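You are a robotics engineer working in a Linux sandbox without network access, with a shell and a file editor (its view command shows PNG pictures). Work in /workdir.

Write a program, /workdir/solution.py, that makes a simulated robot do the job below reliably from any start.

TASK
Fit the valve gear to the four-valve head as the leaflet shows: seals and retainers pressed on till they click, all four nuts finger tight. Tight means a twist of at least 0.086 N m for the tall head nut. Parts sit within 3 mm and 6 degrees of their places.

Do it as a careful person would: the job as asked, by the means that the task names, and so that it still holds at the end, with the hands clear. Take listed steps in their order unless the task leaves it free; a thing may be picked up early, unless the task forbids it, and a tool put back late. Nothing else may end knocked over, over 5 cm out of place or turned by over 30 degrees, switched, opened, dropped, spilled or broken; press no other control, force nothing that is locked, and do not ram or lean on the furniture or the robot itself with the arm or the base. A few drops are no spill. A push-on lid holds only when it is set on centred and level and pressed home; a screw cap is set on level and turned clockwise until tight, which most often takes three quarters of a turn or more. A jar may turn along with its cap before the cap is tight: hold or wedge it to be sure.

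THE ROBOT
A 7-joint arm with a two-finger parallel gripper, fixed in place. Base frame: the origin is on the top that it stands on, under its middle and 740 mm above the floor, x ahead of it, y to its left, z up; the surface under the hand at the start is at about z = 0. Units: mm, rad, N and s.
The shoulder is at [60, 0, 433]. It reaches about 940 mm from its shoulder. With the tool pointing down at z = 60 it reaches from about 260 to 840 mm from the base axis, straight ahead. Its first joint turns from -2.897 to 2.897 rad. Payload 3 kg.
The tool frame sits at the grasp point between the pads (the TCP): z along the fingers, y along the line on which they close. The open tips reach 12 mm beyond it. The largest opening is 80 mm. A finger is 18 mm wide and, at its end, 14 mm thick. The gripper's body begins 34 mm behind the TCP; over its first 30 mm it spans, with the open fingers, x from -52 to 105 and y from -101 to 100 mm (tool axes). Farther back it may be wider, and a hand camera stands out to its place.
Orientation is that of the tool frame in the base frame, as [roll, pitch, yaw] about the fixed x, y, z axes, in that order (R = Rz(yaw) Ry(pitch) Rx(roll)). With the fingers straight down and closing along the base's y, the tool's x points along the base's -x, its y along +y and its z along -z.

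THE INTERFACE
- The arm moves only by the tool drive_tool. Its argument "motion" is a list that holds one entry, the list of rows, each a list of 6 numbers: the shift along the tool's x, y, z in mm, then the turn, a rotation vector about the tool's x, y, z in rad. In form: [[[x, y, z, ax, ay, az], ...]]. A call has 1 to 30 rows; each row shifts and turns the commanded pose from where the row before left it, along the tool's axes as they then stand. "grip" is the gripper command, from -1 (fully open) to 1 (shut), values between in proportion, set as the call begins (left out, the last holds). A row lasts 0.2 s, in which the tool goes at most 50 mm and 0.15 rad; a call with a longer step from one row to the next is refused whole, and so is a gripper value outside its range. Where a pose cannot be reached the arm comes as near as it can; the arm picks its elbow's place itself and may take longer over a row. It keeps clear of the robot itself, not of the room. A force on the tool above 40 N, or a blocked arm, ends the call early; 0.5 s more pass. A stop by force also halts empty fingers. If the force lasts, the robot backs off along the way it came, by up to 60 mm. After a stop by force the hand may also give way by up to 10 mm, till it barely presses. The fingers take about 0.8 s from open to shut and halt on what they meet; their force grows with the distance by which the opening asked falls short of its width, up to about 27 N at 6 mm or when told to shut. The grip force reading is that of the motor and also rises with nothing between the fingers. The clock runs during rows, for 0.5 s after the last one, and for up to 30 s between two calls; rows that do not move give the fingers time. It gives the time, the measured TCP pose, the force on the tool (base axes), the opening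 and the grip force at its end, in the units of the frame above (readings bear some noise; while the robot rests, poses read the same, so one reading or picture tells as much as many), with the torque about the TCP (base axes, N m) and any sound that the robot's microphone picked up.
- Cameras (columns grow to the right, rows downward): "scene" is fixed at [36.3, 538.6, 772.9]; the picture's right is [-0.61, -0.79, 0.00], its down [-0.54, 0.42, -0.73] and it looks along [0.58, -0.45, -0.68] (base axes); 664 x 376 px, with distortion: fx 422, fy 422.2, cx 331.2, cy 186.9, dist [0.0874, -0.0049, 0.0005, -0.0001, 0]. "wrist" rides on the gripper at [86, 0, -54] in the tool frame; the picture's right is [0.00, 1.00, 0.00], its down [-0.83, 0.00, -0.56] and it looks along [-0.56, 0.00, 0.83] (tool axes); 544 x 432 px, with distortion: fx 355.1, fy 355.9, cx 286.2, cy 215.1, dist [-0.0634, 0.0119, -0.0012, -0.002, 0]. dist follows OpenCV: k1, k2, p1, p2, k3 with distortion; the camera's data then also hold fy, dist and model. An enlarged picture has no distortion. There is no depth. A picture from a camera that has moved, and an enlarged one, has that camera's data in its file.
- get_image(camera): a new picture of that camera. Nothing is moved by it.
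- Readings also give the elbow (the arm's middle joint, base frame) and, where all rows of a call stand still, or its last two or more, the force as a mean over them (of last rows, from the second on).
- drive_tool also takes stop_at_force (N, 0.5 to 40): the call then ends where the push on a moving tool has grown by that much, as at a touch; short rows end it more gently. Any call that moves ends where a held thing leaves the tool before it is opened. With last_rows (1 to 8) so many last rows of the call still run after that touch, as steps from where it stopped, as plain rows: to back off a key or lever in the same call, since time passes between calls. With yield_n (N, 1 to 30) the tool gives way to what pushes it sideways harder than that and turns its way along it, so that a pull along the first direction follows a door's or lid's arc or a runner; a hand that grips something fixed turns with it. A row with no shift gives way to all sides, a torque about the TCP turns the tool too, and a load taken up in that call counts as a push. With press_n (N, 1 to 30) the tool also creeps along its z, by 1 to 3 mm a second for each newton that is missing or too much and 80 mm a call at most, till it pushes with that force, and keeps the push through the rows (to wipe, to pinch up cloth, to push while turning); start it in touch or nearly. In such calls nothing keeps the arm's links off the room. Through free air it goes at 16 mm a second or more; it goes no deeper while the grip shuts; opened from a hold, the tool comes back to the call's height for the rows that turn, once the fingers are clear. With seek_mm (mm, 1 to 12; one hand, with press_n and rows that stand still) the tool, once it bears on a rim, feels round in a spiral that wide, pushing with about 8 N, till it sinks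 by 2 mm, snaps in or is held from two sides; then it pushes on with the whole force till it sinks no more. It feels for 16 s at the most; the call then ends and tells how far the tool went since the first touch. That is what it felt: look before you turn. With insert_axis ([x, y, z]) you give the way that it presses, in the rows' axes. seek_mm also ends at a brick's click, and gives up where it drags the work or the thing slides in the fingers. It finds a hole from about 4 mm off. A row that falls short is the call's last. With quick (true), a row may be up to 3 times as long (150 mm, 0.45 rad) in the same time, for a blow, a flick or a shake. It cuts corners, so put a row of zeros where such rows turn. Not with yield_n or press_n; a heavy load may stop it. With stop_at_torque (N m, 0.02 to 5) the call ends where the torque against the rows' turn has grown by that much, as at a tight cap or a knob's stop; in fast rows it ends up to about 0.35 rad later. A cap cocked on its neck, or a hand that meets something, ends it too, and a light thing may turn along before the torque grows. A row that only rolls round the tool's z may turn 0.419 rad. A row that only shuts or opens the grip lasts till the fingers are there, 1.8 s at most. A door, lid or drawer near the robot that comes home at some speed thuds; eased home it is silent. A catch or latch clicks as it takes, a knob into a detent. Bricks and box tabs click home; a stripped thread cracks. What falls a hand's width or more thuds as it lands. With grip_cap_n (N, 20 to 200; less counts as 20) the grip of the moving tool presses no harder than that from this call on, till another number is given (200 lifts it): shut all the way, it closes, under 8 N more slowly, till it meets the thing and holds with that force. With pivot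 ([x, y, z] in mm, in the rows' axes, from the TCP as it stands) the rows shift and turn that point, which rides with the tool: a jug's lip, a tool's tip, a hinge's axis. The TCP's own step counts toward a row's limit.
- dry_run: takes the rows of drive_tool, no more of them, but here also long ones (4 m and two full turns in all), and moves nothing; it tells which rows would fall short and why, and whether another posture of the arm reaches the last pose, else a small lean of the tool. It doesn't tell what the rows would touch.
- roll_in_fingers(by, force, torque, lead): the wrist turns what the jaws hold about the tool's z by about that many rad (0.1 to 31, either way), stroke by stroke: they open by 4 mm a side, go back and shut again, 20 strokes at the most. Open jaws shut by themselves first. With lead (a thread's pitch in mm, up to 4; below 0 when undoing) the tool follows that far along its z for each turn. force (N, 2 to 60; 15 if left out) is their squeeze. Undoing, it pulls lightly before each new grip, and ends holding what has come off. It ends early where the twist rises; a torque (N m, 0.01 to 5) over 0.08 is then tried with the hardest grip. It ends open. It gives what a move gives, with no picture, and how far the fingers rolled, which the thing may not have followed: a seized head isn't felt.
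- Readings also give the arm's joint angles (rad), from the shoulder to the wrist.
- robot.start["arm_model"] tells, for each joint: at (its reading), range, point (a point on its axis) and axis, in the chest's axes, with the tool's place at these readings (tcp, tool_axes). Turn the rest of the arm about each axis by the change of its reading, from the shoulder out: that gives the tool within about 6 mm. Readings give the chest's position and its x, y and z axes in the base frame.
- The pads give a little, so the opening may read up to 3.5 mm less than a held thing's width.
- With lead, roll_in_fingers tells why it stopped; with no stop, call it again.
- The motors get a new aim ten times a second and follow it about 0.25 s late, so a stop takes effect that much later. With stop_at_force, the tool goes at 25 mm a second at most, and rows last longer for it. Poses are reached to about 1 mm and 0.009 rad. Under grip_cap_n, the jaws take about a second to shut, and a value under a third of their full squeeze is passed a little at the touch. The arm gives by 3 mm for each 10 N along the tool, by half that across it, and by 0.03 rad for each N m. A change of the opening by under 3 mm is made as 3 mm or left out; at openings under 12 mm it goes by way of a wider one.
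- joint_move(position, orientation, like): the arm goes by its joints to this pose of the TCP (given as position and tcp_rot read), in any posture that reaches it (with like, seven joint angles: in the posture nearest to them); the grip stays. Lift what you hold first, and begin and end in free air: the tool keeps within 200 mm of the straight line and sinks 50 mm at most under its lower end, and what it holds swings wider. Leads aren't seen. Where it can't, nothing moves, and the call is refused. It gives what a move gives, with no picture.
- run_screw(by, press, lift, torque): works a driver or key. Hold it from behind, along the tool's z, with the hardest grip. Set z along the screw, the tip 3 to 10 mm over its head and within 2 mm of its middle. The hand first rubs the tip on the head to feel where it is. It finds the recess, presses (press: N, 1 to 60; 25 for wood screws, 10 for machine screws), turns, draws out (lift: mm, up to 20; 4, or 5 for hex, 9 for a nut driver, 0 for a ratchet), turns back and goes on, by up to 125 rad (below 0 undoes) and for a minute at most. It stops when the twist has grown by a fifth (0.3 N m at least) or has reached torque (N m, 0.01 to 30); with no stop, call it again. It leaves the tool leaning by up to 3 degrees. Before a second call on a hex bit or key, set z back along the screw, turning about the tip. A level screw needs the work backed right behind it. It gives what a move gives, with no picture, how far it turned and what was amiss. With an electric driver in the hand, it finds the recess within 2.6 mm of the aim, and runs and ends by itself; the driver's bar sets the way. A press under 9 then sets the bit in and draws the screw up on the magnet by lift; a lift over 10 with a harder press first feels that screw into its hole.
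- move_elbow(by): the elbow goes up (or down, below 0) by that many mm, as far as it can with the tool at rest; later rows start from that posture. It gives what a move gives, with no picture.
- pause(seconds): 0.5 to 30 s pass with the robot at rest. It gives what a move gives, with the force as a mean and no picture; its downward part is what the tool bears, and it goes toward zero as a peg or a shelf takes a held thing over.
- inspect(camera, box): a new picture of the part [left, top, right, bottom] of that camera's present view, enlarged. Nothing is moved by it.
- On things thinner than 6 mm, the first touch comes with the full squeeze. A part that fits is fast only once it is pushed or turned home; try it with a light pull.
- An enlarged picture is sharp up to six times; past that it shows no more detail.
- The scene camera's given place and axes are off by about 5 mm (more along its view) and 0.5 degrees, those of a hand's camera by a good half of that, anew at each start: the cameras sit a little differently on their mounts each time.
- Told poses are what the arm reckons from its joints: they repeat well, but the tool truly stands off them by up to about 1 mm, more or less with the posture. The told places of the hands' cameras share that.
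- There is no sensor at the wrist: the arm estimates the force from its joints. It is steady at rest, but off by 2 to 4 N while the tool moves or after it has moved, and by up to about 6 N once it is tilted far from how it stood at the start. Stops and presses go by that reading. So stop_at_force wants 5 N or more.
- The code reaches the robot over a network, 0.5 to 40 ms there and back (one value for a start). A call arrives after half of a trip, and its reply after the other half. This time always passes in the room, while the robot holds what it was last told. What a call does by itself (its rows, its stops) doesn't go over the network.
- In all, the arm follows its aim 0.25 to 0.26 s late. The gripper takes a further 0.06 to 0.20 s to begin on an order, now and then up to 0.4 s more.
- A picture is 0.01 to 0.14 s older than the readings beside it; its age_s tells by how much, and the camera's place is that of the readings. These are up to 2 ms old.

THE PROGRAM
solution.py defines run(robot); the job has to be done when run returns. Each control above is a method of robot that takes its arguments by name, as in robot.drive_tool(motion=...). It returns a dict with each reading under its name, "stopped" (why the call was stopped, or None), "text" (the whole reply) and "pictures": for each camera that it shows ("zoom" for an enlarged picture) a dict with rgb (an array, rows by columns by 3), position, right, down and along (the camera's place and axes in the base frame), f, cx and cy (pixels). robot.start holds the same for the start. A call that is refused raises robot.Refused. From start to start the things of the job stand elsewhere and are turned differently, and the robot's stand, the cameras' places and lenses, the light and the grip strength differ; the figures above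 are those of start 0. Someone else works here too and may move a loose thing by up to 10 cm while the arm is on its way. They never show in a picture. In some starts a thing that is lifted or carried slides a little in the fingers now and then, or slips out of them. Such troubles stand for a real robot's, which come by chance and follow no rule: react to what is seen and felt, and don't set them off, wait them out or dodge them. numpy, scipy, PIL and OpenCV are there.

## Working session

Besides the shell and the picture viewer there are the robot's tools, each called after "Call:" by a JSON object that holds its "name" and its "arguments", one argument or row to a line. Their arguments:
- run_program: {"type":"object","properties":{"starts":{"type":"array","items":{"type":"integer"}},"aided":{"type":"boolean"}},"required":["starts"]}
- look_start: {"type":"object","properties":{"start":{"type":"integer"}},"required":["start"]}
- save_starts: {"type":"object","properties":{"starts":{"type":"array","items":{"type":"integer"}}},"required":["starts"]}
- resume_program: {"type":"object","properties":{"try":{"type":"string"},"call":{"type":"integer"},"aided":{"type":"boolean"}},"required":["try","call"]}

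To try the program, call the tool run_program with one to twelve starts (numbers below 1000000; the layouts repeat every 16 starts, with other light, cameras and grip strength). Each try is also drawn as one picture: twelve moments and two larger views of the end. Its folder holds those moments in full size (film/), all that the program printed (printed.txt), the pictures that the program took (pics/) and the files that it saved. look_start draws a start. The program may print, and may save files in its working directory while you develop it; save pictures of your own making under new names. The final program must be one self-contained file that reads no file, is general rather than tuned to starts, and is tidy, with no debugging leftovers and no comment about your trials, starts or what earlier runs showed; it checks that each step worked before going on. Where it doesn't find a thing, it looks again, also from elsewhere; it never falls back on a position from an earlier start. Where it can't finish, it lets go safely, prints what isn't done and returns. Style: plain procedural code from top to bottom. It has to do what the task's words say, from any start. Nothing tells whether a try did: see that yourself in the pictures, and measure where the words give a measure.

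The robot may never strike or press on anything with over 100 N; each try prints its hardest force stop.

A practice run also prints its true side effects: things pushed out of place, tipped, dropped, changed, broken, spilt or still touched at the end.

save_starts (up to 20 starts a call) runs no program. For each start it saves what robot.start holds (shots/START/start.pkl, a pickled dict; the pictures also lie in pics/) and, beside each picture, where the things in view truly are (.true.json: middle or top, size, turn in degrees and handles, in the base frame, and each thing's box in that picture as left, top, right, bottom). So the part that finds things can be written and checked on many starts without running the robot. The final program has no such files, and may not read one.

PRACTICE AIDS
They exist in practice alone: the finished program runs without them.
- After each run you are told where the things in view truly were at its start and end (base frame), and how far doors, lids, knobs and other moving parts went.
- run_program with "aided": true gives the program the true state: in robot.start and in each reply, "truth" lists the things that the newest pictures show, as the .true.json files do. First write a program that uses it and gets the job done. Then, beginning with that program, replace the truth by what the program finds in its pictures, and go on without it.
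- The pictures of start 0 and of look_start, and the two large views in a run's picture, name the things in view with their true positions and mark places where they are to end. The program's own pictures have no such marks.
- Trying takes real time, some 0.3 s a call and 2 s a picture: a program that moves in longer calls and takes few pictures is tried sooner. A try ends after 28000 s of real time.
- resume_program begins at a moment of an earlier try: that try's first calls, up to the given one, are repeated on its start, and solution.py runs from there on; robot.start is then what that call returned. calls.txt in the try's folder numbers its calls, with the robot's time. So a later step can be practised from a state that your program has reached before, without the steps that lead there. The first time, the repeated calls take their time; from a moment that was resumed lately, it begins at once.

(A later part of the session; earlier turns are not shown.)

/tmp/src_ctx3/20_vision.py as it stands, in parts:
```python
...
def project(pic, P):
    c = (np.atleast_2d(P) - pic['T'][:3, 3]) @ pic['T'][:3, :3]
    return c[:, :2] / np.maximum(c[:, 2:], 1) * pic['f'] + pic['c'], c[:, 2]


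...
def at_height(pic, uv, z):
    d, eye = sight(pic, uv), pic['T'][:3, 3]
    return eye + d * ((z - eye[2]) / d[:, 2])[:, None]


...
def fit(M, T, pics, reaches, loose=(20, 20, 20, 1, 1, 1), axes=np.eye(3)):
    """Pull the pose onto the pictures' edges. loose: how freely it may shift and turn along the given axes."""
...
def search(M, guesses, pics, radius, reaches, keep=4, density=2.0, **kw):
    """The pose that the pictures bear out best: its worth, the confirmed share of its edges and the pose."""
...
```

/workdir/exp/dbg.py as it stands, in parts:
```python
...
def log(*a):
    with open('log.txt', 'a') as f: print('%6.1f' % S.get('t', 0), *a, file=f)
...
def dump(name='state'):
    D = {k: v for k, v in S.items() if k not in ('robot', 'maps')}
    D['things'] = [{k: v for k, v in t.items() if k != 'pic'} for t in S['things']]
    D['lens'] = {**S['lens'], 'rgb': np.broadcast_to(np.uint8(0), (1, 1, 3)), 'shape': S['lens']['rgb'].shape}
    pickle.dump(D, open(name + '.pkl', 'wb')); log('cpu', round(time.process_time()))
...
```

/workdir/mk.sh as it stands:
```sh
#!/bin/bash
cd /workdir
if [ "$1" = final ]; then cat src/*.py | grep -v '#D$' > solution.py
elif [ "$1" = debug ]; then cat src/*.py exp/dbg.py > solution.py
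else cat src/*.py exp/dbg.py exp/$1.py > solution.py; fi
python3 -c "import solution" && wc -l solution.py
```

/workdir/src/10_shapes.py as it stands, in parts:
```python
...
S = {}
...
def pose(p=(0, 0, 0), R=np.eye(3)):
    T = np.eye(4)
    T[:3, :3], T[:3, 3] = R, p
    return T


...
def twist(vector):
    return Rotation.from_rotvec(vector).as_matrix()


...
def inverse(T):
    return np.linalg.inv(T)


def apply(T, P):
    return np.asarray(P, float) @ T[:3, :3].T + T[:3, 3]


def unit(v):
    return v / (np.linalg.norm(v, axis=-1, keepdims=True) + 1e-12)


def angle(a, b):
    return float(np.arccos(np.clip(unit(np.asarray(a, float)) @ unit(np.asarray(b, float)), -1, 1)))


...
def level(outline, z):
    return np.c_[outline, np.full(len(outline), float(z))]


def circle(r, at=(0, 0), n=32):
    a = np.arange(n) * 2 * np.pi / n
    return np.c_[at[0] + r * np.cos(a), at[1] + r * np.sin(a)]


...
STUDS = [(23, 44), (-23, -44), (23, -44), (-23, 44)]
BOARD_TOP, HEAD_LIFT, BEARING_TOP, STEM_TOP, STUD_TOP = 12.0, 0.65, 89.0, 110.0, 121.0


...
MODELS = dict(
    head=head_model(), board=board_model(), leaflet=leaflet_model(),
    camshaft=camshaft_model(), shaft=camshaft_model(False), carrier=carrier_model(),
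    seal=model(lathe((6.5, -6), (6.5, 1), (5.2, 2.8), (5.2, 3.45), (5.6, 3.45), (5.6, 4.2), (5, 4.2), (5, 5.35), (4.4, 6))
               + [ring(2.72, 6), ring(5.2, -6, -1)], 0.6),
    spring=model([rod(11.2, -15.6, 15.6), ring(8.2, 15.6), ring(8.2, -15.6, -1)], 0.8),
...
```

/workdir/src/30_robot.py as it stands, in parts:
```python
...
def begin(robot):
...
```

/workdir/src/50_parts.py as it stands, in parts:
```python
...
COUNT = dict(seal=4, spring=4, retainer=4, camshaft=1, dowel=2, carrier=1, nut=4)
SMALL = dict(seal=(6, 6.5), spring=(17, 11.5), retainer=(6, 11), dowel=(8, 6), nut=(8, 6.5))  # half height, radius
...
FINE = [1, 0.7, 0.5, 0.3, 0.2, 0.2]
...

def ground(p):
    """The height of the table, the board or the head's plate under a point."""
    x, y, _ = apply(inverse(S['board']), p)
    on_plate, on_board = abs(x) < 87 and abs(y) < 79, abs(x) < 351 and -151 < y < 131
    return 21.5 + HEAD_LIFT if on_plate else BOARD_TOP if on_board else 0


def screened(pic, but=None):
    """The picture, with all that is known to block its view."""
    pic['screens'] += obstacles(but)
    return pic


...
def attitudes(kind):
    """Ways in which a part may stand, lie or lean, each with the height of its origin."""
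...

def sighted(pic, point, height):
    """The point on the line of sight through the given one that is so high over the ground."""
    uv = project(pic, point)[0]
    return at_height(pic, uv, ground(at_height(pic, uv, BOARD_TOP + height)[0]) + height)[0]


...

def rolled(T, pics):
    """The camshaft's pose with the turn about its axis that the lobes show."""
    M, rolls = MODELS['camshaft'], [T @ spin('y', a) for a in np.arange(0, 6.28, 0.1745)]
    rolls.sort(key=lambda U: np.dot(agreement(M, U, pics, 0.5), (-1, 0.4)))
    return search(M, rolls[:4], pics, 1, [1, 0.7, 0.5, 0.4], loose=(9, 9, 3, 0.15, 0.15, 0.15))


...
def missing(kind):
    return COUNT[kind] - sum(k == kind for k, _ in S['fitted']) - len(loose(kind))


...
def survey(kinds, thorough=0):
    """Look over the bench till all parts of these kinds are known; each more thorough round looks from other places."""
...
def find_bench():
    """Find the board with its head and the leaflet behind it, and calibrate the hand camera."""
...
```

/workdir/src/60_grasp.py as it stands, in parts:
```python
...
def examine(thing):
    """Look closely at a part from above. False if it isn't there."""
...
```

```bash
cd /workdir && cut -c1-150 runs/028_start3/log.txt | grep -v "STOP\|miss \[" | head -150
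```

```text
   4.5 bench True [440.17 259.82   0.64  -0.08   0.07 179.99] [ 2.05 -0.13 -1.94  0.12 -0.14  0.01]
   4.5 leaflet [ 25.08 216.51  -0.79  -0.04  -0.05  -4.36]
   8.2   big camshaft 19 0.54 [290.36 224.51  34.91  -0.04   5.89  -0.06]
   8.2   spot 1.48 [-0.3  -0.52] spring 46 0.65 [597.8  361.37  29.  ] 0
   8.2   spot 1.27 [-0.74  0.07] seal 82 0.8 [565.24 322.56  18.  ] 0
   8.2   spot 1.21 [-0.69  0.06] seal 30 0.58 [603.83 116.56   6.5 ] 90
   8.2   spot 1.12 [-0.32 -0.56] spring 49 0.67 [557.29 383.61  29.  ] 0
   8.2   spot 1.02 [-0.26 -0.5 ] spring 54 0.72 [477.33 136.69  29.  ] 0
   8.2   spot 0.94 [-0.29 -0.5 ] spring 43 0.62 [687.54 112.58  17.  ] 0
   8.2   spot 0.89 [-0.16 -0.31] nut 76 0.9 [316.44 334.45  18.5 ] 90
   8.2   spot 0.89 [-0.17 -0.31] nut 56 0.78 [226.6  384.39  18.5 ] 90
   8.2   spot 0.82 [-0.73  0.06] seal 89 0.82 [418.34 384.44  18.  ] 0
   8.2   spot 0.78 [0.   0.37] retainer 80 0.83 [421.32 141.66  18.  ] 0
   8.2   spot 0.6 [-0.15 -0.22] dowel 6 0.45 [389.24 392.18  18.  ] 90
   8.2   spot 0.57 [-0.15 -0.23] nut 58 0.82 [481.29 406.43  18.5 ] 90
   8.2   spot 0.56 [-0.01 -0.04] dowel 10 0.47 [184.17 237.29  18.  ] 90
   8.2   spot 0.56 [-0.15 -0.3 ] nut 61 0.82 [443.01 427.96   6.5 ] 90
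   8.2   spot 0.54 [0.04 0.39] retainer 82 0.84 [564.26 151.68  18.  ] 0
   8.2   spot 0.53 [-0.03 -0.03] dowel 23 0.58 [354.41 369.46  20.  ] 0
   8.2   spot 0.46 [-0.02 -0.07] dowel 5 0.44 [185.93 165.7   18.  ] 90
   8.2   spot 0.45 [-0.15 -0.26] dowel 4 0.43 [190.49 166.55  18.  ] 90
   8.2   spot 0.44 [-0.14 -0.25] dowel 10 0.48 [203.98 253.55  18.  ] 90
   8.2   spot 0.38 [-0.15 -0.13] dowel 38 0.76 [170.55 113.67   8.  ] 0
  40.9   big carrier 142 0.84 [175.75 209.51  12.07  -0.1    0.02   0.02]
  49.2   spot 0.93 [-0.72  0.06] seal 85 0.81 [736.3  408.01  18.  ] 0
  49.2   spot 0.89 [0.05 0.42] retainer 70 0.78 [767.13 327.27  18.  ] 0
  49.2   spot 0.72 [-0.01  0.38] retainer 67 0.76 [761.03 168.51  18.  ] 0
  49.2 missing {}
  49.2 cpu 41
  49.2 ===== seal [33.  15.  82.2]
  59.1   examine seal 99 0.89 [418.21 385.06  18.  ] [-0.13  0.62  0.  ] 0
  59.1   plan 1.15 width 13 tool z [ 0. -0. -1.] G [-0.   0.   8.5] direct
  65.5   hover 0.86 [-0.1   0.13 -0.04] 0
  70.6   gap 8.6 of 13
  72.0   inhand 0.5 [-0.15 -0.26 -0.21] [-0.06 -0.09  0.  ]
  79.2   head 0.7 [-0.17  0.16  0.05]
  79.2   inhand 0.46 [-0.01 -0.23  0.01] [-0.09 -0.04 -0.  ]
  79.2   place [285.09 -95.39  17.35  -0.    -0.    64.96]
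  92.5   examine seal 95 0.87 [155.34 354.17  18.  ] [ 0.41 -0.42  0.13] 0
  92.5   plan 0.07 width 13 tool z [ 0.  0. -1.] G [-0.  -0.   8.5] direct
 100.2   hover 0.85 [ 0.45  0.43 -0.  ] 0
 109.1   gap 8.1 of 13
 110.4   inhand 0.45 [-0.38 -0.39 -0.44] [-0.22  1.27  0.  ]
 110.4   place [ 195.11  -65.32   17.35    0.     -0.   -165.04]
 124.4   examine seal 96 0.88 [244.91 324.79  18.  ] [-0.36 -0.34  0.5 ] 0
 124.4   plan 0.04 width 13 tool z [ 0.  0. -1.] G [-0.  -0.   8.5] direct
 131.8   hover 0.87 [ 0.37 -0.01 -0.02] 0
 136.9   gap 8.6 of 13
 138.2   inhand 0.44 [-0.23 -0.23 -0.2 ] [-0.11  0.29 -0.01]
 138.2   place [ 165.08 -110.29   17.35   -0.      0.    129.96]
 150.1   examine seal 92 0.86 [275.32 370.58  18.  ] [0.14 0.49 0.12] 0
 150.1   plan 0.0 width 13 tool z [ 0.  0. -1.] G [-0.   0.   8.5] direct
 157.4   hover 0.87 [ 0.1   0.24 -0.01] 0
 163.3   gap 8.6 of 13
 164.7   inhand 0.5 [-0.09 -0.31 -0.06] [-0.13  0.27 -0.  ]
 171.1   head 0.71 [-0.12  0.18 -0.04]
 171.1   inhand 0.47 [-0.   -0.19 -0.02] [-0.09 -0.04 -0.  ]
 171.1   place [-164.7    39.69   17.35   -0.     -0.      0.  ]
 183.7   examine seal 91 0.85 [605.01 219.07  18.  ] [ 0.31 -0.53  0.25] 0
 183.7   plan 0.0 width 13 tool z [ 0.  0. -1.] G [-0.   0.   8.5] direct
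 192.0   hover 0.87 [-0.03  0.72 -0.  ] 0
 200.8   gap 8.4 of 13
 202.2   inhand 0.47 [-0.15 -0.3  -0.08] [-0.14  0.25 -0.  ]
 202.2   place [-209.7    69.69   17.35    0.     -0.    -90.  ]
 214.0   examine seal 90 0.85 [650.95 190.33  18.  ] [0.49 0.36 0.3 ] 0
 214.0   plan 0.0 width 13 tool z [ 0. -0. -1.] G [-0.   0.   8.5] direct
 220.4   hover 0.88 [-0.03  0.33 -0.03] 0
 228.1   gap 8.4 of 13
 229.5   inhand 0.5 [-0.12 -0.37 -0.06] [-0.19  0.25 -0.  ]
 236.3   head 0.71 [-0.01 -0.25  0.04]
 236.3   inhand 0.47 [-0.02 -0.2  -0.01] [-0.07 -0.01  0.  ]
 256.9     ! p [407.8 244.9 101.3] F [-5.2 -5.5 23.6] gap 6.6  {'heard': 'snap'}
 258.1   press 7 0.4 F 24.8
 259.8 cpu 69
 259.8 ===== seal [ 33.  -15.   82.2]
 263.0   examine seal 101 0.9 [565.14 322.8   18.  ] [-0.1   0.24 -0.  ] 0
 263.0   plan 0.0 width 13 tool z [ 0.  0. -1.] G [-0.  -0.   8.5] direct
 271.2   hover 0.87 [ 0.59 -0.11 -0.  ] 0
 276.2   gap 8.6 of 13
 277.5   inhand 0.41 [-0.21 -0.25 -0.17] [-0.11  0.83  0.  ]
 277.5   place [-164.71  -19.97   17.35    0.     -0.   -150.04]
 289.1   examine seal 93 0.86 [605.92 279.14  18.  ] [ 0.17 -0.45  0.3 ] 0
 289.1   plan 0.0 width 13 tool z [-0.  0. -1.] G [-0.  -0.   8.5] direct
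 292.9   hover 0.87 [ 0.02  0.28 -0.01] 0
 297.7   gap 8.4 of 13
 299.1   inhand 0.45 [-0.51 -0.25 -0.66] [-0.16  0.33  0.  ]
 299.1   place [-209.69   10.07   17.35    0.     -0.   -165.04]
 310.1   examine seal 93 0.86 [650.6  249.66  18.  ] [ 0.56 -0.46  0.91] 0
 310.1   plan 0.0 width 13 tool z [-0.  0. -1.] G [-0.   0.   8.5] direct
 323.4   hover 0.88 [-0.14  0.34 -0.04] 0
 332.8   gap 8.4 of 13
 334.1   inhand 0.5 [-0.04 -0.3  -0.01] [-0.15 -0.05 -0.  ]
 340.8   head 0.72 [ 0.35 -0.07 -0.13]
 340.8   inhand 0.48 [-0.   -0.21 -0.  ] [-0.07 -0.22  0.  ]
 340.8   place [285.1  -94.58  17.35  -0.     0.    40.1 ]
 353.5   examine seal 96 0.88 [155.43 354.01  18.  ] [ 0.31 -0.41  0.13] 0
 353.5   plan 0.07 width 13 tool z [ 0.  0. -1.] G [-0.  -0.   8.5] direct
 360.3   hover 0.86 [ 0.12  0.4  -0.01] 0
 365.4   gap 8.6 of 13
 366.7   inhand 0.43 [-0.31 -0.34 -0.33] [-0.14  0.87  0.  ]
 366.7   place [195.05 -64.72  17.35   0.     0.   165.1 ]
 380.8   examine seal 97 0.88 [244.53 325.11  18.  ] [-0.07  0.65  0.41] 0
 380.8   plan 0.04 width 13 tool z [ 0.  0. -1.] G [-0.  -0.   8.5] direct
 388.0   hover 0.87 [0.53 0.05 0.01] 0
 398.4   gap 8.4 of 13
 399.7   inhand 0.44 [-0.11 -0.19  0.01] [-0.05  1.51  0.  ]
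 399.7   place [ 165.12 -109.76   17.35    0.      0.    160.1 ]
 412.3   examine seal 95 0.87 [274.5  370.33  18.  ] [-0.25  0.24 -0.51] 0
 412.3   plan 0.0 width 13 tool z [ 0.  0. -1.] G [-0.   0.   8.5] direct
 420.4   hover 0.87 [-0.04  0.26 -0.03] 0
 427.5   gap 8.6 of 13
 428.9   inhand 0.48 [ 0.12 -0.37  0.15] [-0.15 -0.04  0.  ]
 434.6   head 0.73 [-0.21  0.13  0.07]
 434.6   inhand 0.48 [ 0.17 -0.36  0.17] [-0.2   0.37  0.  ]
 453.4   press 7 1.1 F 23.0
 453.4     ! p [407.5 275.3 101.1] F [-6.2 -7.6 32.7] gap 6.6  {'heard': 'snap'}
 454.2   press 10 0.2 F 34.1
 455.9 cpu 97
 455.9 ===== seal [-33.   15.   82.2]
 460.1   examine seal 97 0.88 [736.31 407.71  18.  ] [ 0.01 -0.3  -0.  ] 0
 460.1   plan 4.49 width 13.0 tool z [ 0.22  0.13 -0.97] G [0. 0. 9.] set -14
 468.9   hover 0.85 [-0.59  0.22 -0.  ] 0
 478.8   gap 8.6 of 13.0
 480.1   place [-164.85   39.79   17.35    0.     -0.   -149.97]
 493.6   examine seal 93 0.86 [605.19 220.32  18.  ] [0.23 0.02 0.1 ] 0
 493.6   plan 0.0 width 13 tool z [ 0.  0. -1.] G [-0.  -0.   8.5] direct
 504.0   hover 0.87 [ 0.47 -0.24 -0.01] 0
 515.1   gap 8.4 of 13
 516.4   inhand 0.44 [-0.21 -0.36 -0.18] [-0.18  0.11 -0.  ]
 516.4   place [-164.83  -20.21   17.35    0.     -0.   -139.97]
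 527.4   examine seal 94 0.87 [604.75 279.84  18.  ] [-0.04 -0.48  0.21] 0
 527.4   plan 0.0 width 13 tool z [-0.  0. -1.] G [-0.  -0.   8.5] direct
 531.3   hover 0.87 [0.26 0.63 0.  ] 0
 537.4   gap 8.1 of 13
 538.7   inhand 0.4 [-0.43 -0.21 -0.59] [-0.14  1.12  0.  ]
 538.7   place [-209.86   69.77   17.35    0.     -0.   -164.97]
 550.1   examine seal 93 0.86 [649.01 189.84  18.  ] [-1.   -0.29  0.2 ] 0
 550.1   plan 0.0 width 13 tool z [-0.  0. -1.] G [-0.   0.   8.5] direct
 563.8   hover 0.88 [-0.09  0.23 -0.05] 0
 569.5   gap 8.4 of 13
 570.9   inhand 0.5 [ 0.44 -0.3   0.59] [-0.13 -0.33 -0.  ]
 577.6   head 0.71 [-0.33 -0.08  0.02]
 577.6   inhand 0.46 [ 0.   -0.16  0.02] [-0.05 -0.08 -0.  ]
 577.6   place [-209.5   -50.07   17.35   -0.     -0.     55.01]
 589.6   examine seal 91 0.85 [650.94 308.36  18.  ] [ 1.06 -1.28  0.74] 0
 589.6   plan 0.0 width 13 tool z [-0.  0. -1.] G [-0.   0.   8.5] direct
 603.0   hover 0.87 [-0.51  0.57 -0.  ] 0
 608.6   gap 8.4 of 13
 610.0   inhand 0.5 [-0.1  -0.32 -0.09] [-0.17  0.53 -0.  ]
 610.0   place [-254.5    39.93   17.35    0.     -0.    -74.99]
```

```bash
cd /workdir && cat mont.sh; cat dev/mont.py; ls runs/028_start3 | grep in_seal | grep jpg | head -8; ./mont.sh runs/028_start3 4 0.5 'd0[0-1]*in_seal*.jpg'
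```

```text
#!/bin/bash
# mont.sh RUNDIR cols scale [glob]
cd /workdir; python3 dev/mont.py /tmp/m.png $2 $3 runs/$1/${4:-d*.jpg}
import sys
from PIL import Image, ImageDraw
def mont(files, out, cols=3, scale=1.0, label=True):
    ims=[Image.open(f).convert('RGB') for f in files]
    ims=[i.resize((int(i.width*scale),int(i.height*scale)),Image.LANCZOS) for i in ims]
    w=max(i.width for i in ims); h=max(i.height for i in ims)
    M=Image.new('RGB',(w*min(cols,len(ims)),h*((len(ims)+cols-1)//cols)))
    for j,i in enumerate(ims):
        if label: ImageDraw.Draw(i).text((3,3),files[j].split('/')[-1],fill=(255,255,0))
        M.paste(i,((j%cols)*w,(j//cols)*h))
    M.save(out)
if __name__=='__main__':
    mont(sys.argv[4:],sys.argv[1],int(sys.argv[2]),float(sys.argv[3]))
d0072_032_in_seal_50.jpg
d0079_034_in_seal_45.jpg
d0110_037_in_seal_44.jpg
d0138_040_in_seal_44.jpg
d0164_043_in_seal_50.jpg
d0171_045_in_seal_46.jpg
d0202_048_in_seal_47.jpg
d0229_051_in_seal_50.jpgTraceback (most recent call last):
  File "/workdir/dev/mont.py", line 13, in <module>
    mont(sys.argv[4:],sys.argv[1],int(sys.argv[2]),float(sys.argv[3]))
    ~~~~^^^^^^^^^^^^^^^^^^^^^^^^^^^^^^^^^^^^^^^^^^^^^^^^^^^^^^^^^^^^^^
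  File "/workdir/dev/mont.py", line 4, in mont
    ims=[Image.open(f).convert('RGB') for f in files]
         ~~~~~~~~~~^^^
    fp = builtins.open(filename, "rb")
FileNotFoundError: [Errno 2] No such file or directory: 'runs/runs/028_start3/d0[0-1]*in_seal*.jpg'
```

View /tmp/m.png

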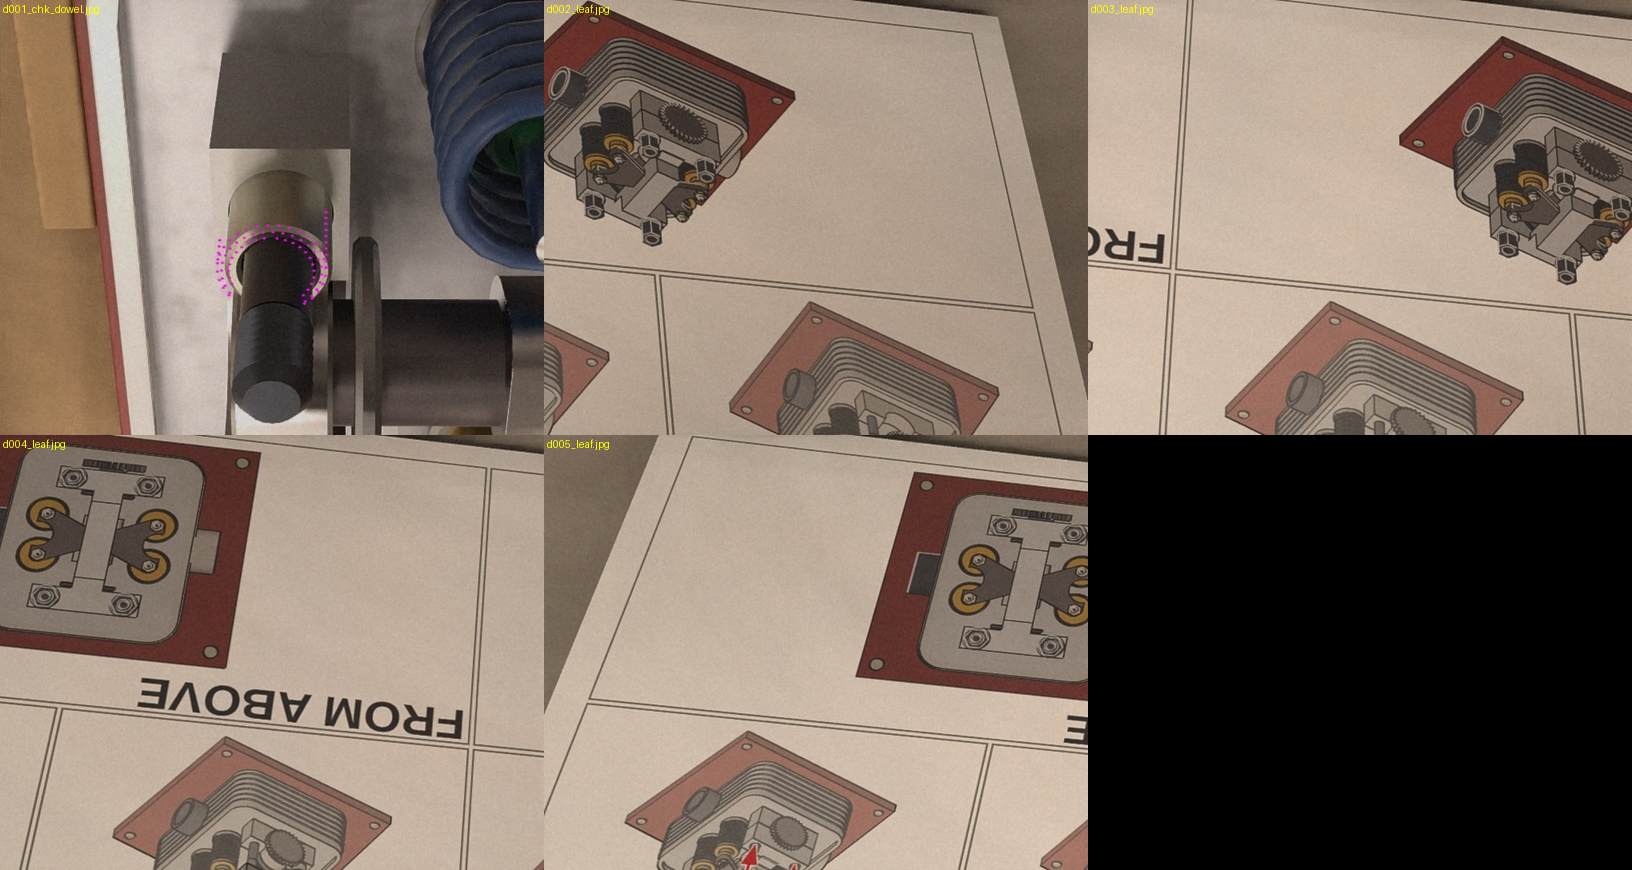

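```bash
cd /workdir && ./mont.sh 028_start3 3 0.8 'd0[0-1]*in_seal*.jpg'
```

```text
(no output)
```

View /tmp/m.png

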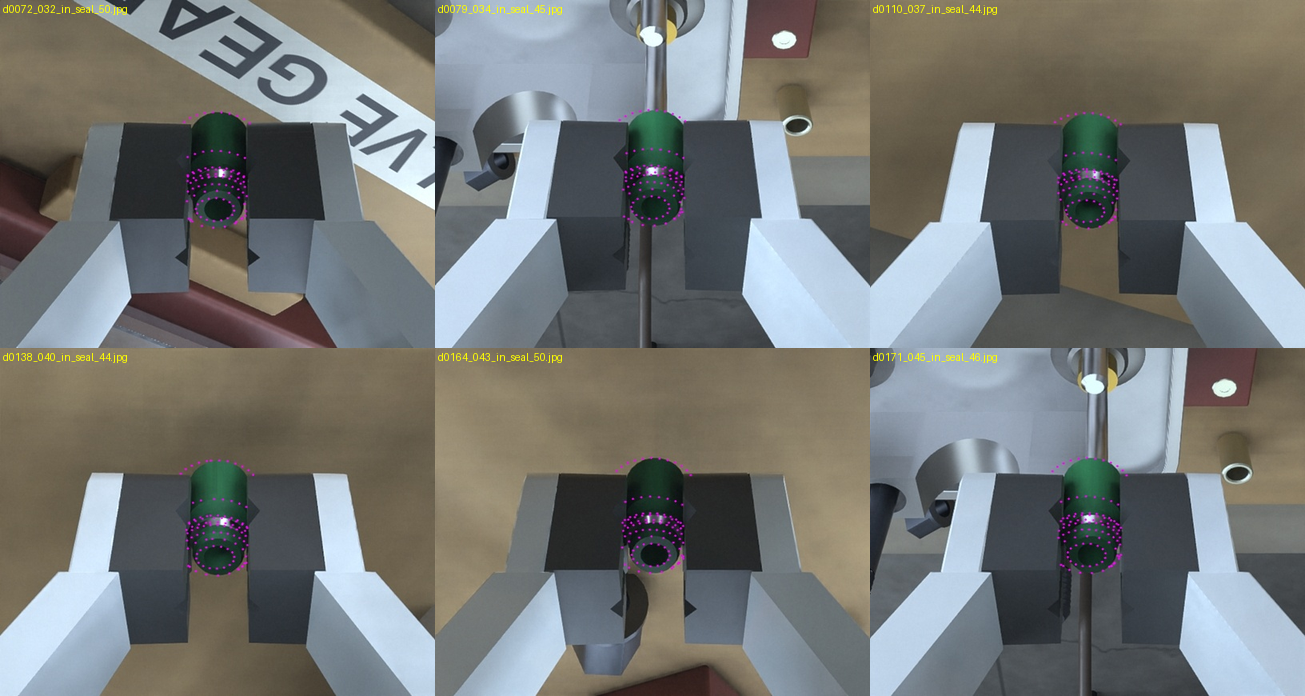

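```bash
cd /workdir && cp -r src src_028 && python3 - <<'EOF'
import re
p='src/50_parts.py'; s=open(p).read()
a=s.index('def ground(p):'); b=s.index('def screened(')
s=s[:a]+'''def ground(P):
    """The height of the table, the board, the head's plate or the head's floor under each point."""
    x, y, _ = apply(inverse(S['board']), P).T
    return np.select([(abs(x) < 56) & (abs(y) < 68), (abs(x) < 87) & (abs(y) < 79), (abs(x) < 350) & (abs(y + 10) < 140)],
                     [FLOOR_TOP, PLATE_TOP, BOARD_TOP], 0.0)


'''+s[b:]
a=s.index('def sighted('); b=s.index('def rolled(')
s=s[:a]+'''def levels(pic, uv, spread):
    """The heights at which something seen at this pixel may rest; those in between are for leaning on an edge."""
    heights = (0, 6, BOARD_TOP, 17, PLATE_TOP, FLOOR_TOP)
    under = [ground(at_height(pic, uv, z + 8) + level(circle(spread, n=8), 0)) for z in heights]
    return [z for z, g in zip(heights, under) if g.min() <= z <= g.max()] or [BOARD_TOP]


def corners_of(kind, T=np.eye(4)):
    return apply(T, np.concatenate([corners for _, corners in MODELS[kind]['solids']]))


def rested(kind, T, pics):
    """The pose squared up with the ground, if the part stands or lies flat on it."""
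    half, radius = SMALL[kind]
    axis = T[:3, 2]
    flat = abs(axis[2]) < 0.7
    aim = unit(axis * (1, 1, 0)) if flat else np.array([0, 0, np.sign(axis[2])])
    height = ground(T[:3, 3]) + (radius if flat else half)
    if angle(axis, aim) > 0.25 or abs(height - T[2, 3]) > 3:
        return T
    p = at_height(pics[-1], project(pics[-1], T[:3, 3])[0], height)[0]
    R = twist(unit(np.cross(axis, aim)) * angle(axis, aim)) @ T[:3, :3]
    return fit(MODELS[kind], pose(p, R), pics, FINE, (2, 2, 0.05, 0.001, 0.001, 0.1))


def identify(kind, point, pics, radius):
    """The pose of a part of this kind near the point: its worth, the confirmed share of its edges and the pose."""
    M, uv, found = MODELS['shaft' if kind == 'camshaft' else kind], project(pics[0], point)[0], []
    for z in levels(pics[0], uv, 14 if kind in SMALL else 25):
        guesses = [pose(at_height(pics[0], uv, z + height)[0]) @ R for R, height in attitudes(kind)]
        if kind in SMALL:
            worth, share, T = search(M, guesses, pics, radius, [1.5] + FINE, keep=8, density=3,
                                     loose=(3, 3, 3 if len(pics) > 1 else 0.3, 0.15, 0.15, 0.15))
            T = rested(kind, T, pics)
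        else:
            worth, share, T = search(M, guesses, pics, radius, [3, 2, 1.5, 1, 0.7, 0.5, 0.4], keep=6, density=1,
                                     loose=(9, 9, 3, 0.15, 0.15, 0.15))
        corners = corners_of(kind, T)
        afloat = abs((corners[:, 2] - ground(corners)).min())
        found.append((worth - 2 * np.clip(afloat - 1.5, 0, 8), share, T))
    best = max(found, key=lambda c: c[0])
    return rolled(best[2], pics) if kind == 'camshaft' else best


'''+s[b:]
open(p,'w').write(s)
p='src/10_shapes.py'; s=open(p).read()
s=s.replace("BOARD_TOP, HEAD_LIFT, BEARING_TOP, STEM_TOP, STUD_TOP = 12.0, 0.65, 89.0, 110.0, 121.0\n",
"BOARD_TOP, PLATE_TOP, FLOOR_TOP, HEAD_LIFT = 12.0, 22.15, 66.65, 0.65  # over the table\nBEARING_TOP, STEM_TOP, STUD_TOP = 89.0, 110.0, 121.0  # in the head's frame\n")
open(p,'w').write(s)
EOF
grep -n "sighted\|ground(" src/*.py
cat > exp/e20.py <<'EOF'


def run(robot):
    begin(robot)
    if not find_bench(): return
    survey(COUNT)
    log('missing', {k: missing(k) for k in COUNT if missing(k)}); dump('survey')
    for thing in sorted(S['things'], key=lambda t: np.arctan2(t['T'][1, 3], t['T'][0, 3] - 300)):
        ok = examine(thing)
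        thing['ok'] = ok
    dump('examined')
EOF
./mk.sh e20
```

```text
src/50_parts.py:25:def ground(P):
src/50_parts.py:76:    under = [ground(at_height(pic, uv, z + 8) + level(circle(spread, n=8), 0)) for z in heights]
src/50_parts.py:90:    height = ground(T[:3, 3]) + (radius if flat else half)
src/50_parts.py:111:        afloat = abs((corners[:, 2] - ground(corners)).min())
1579 solution.py
```

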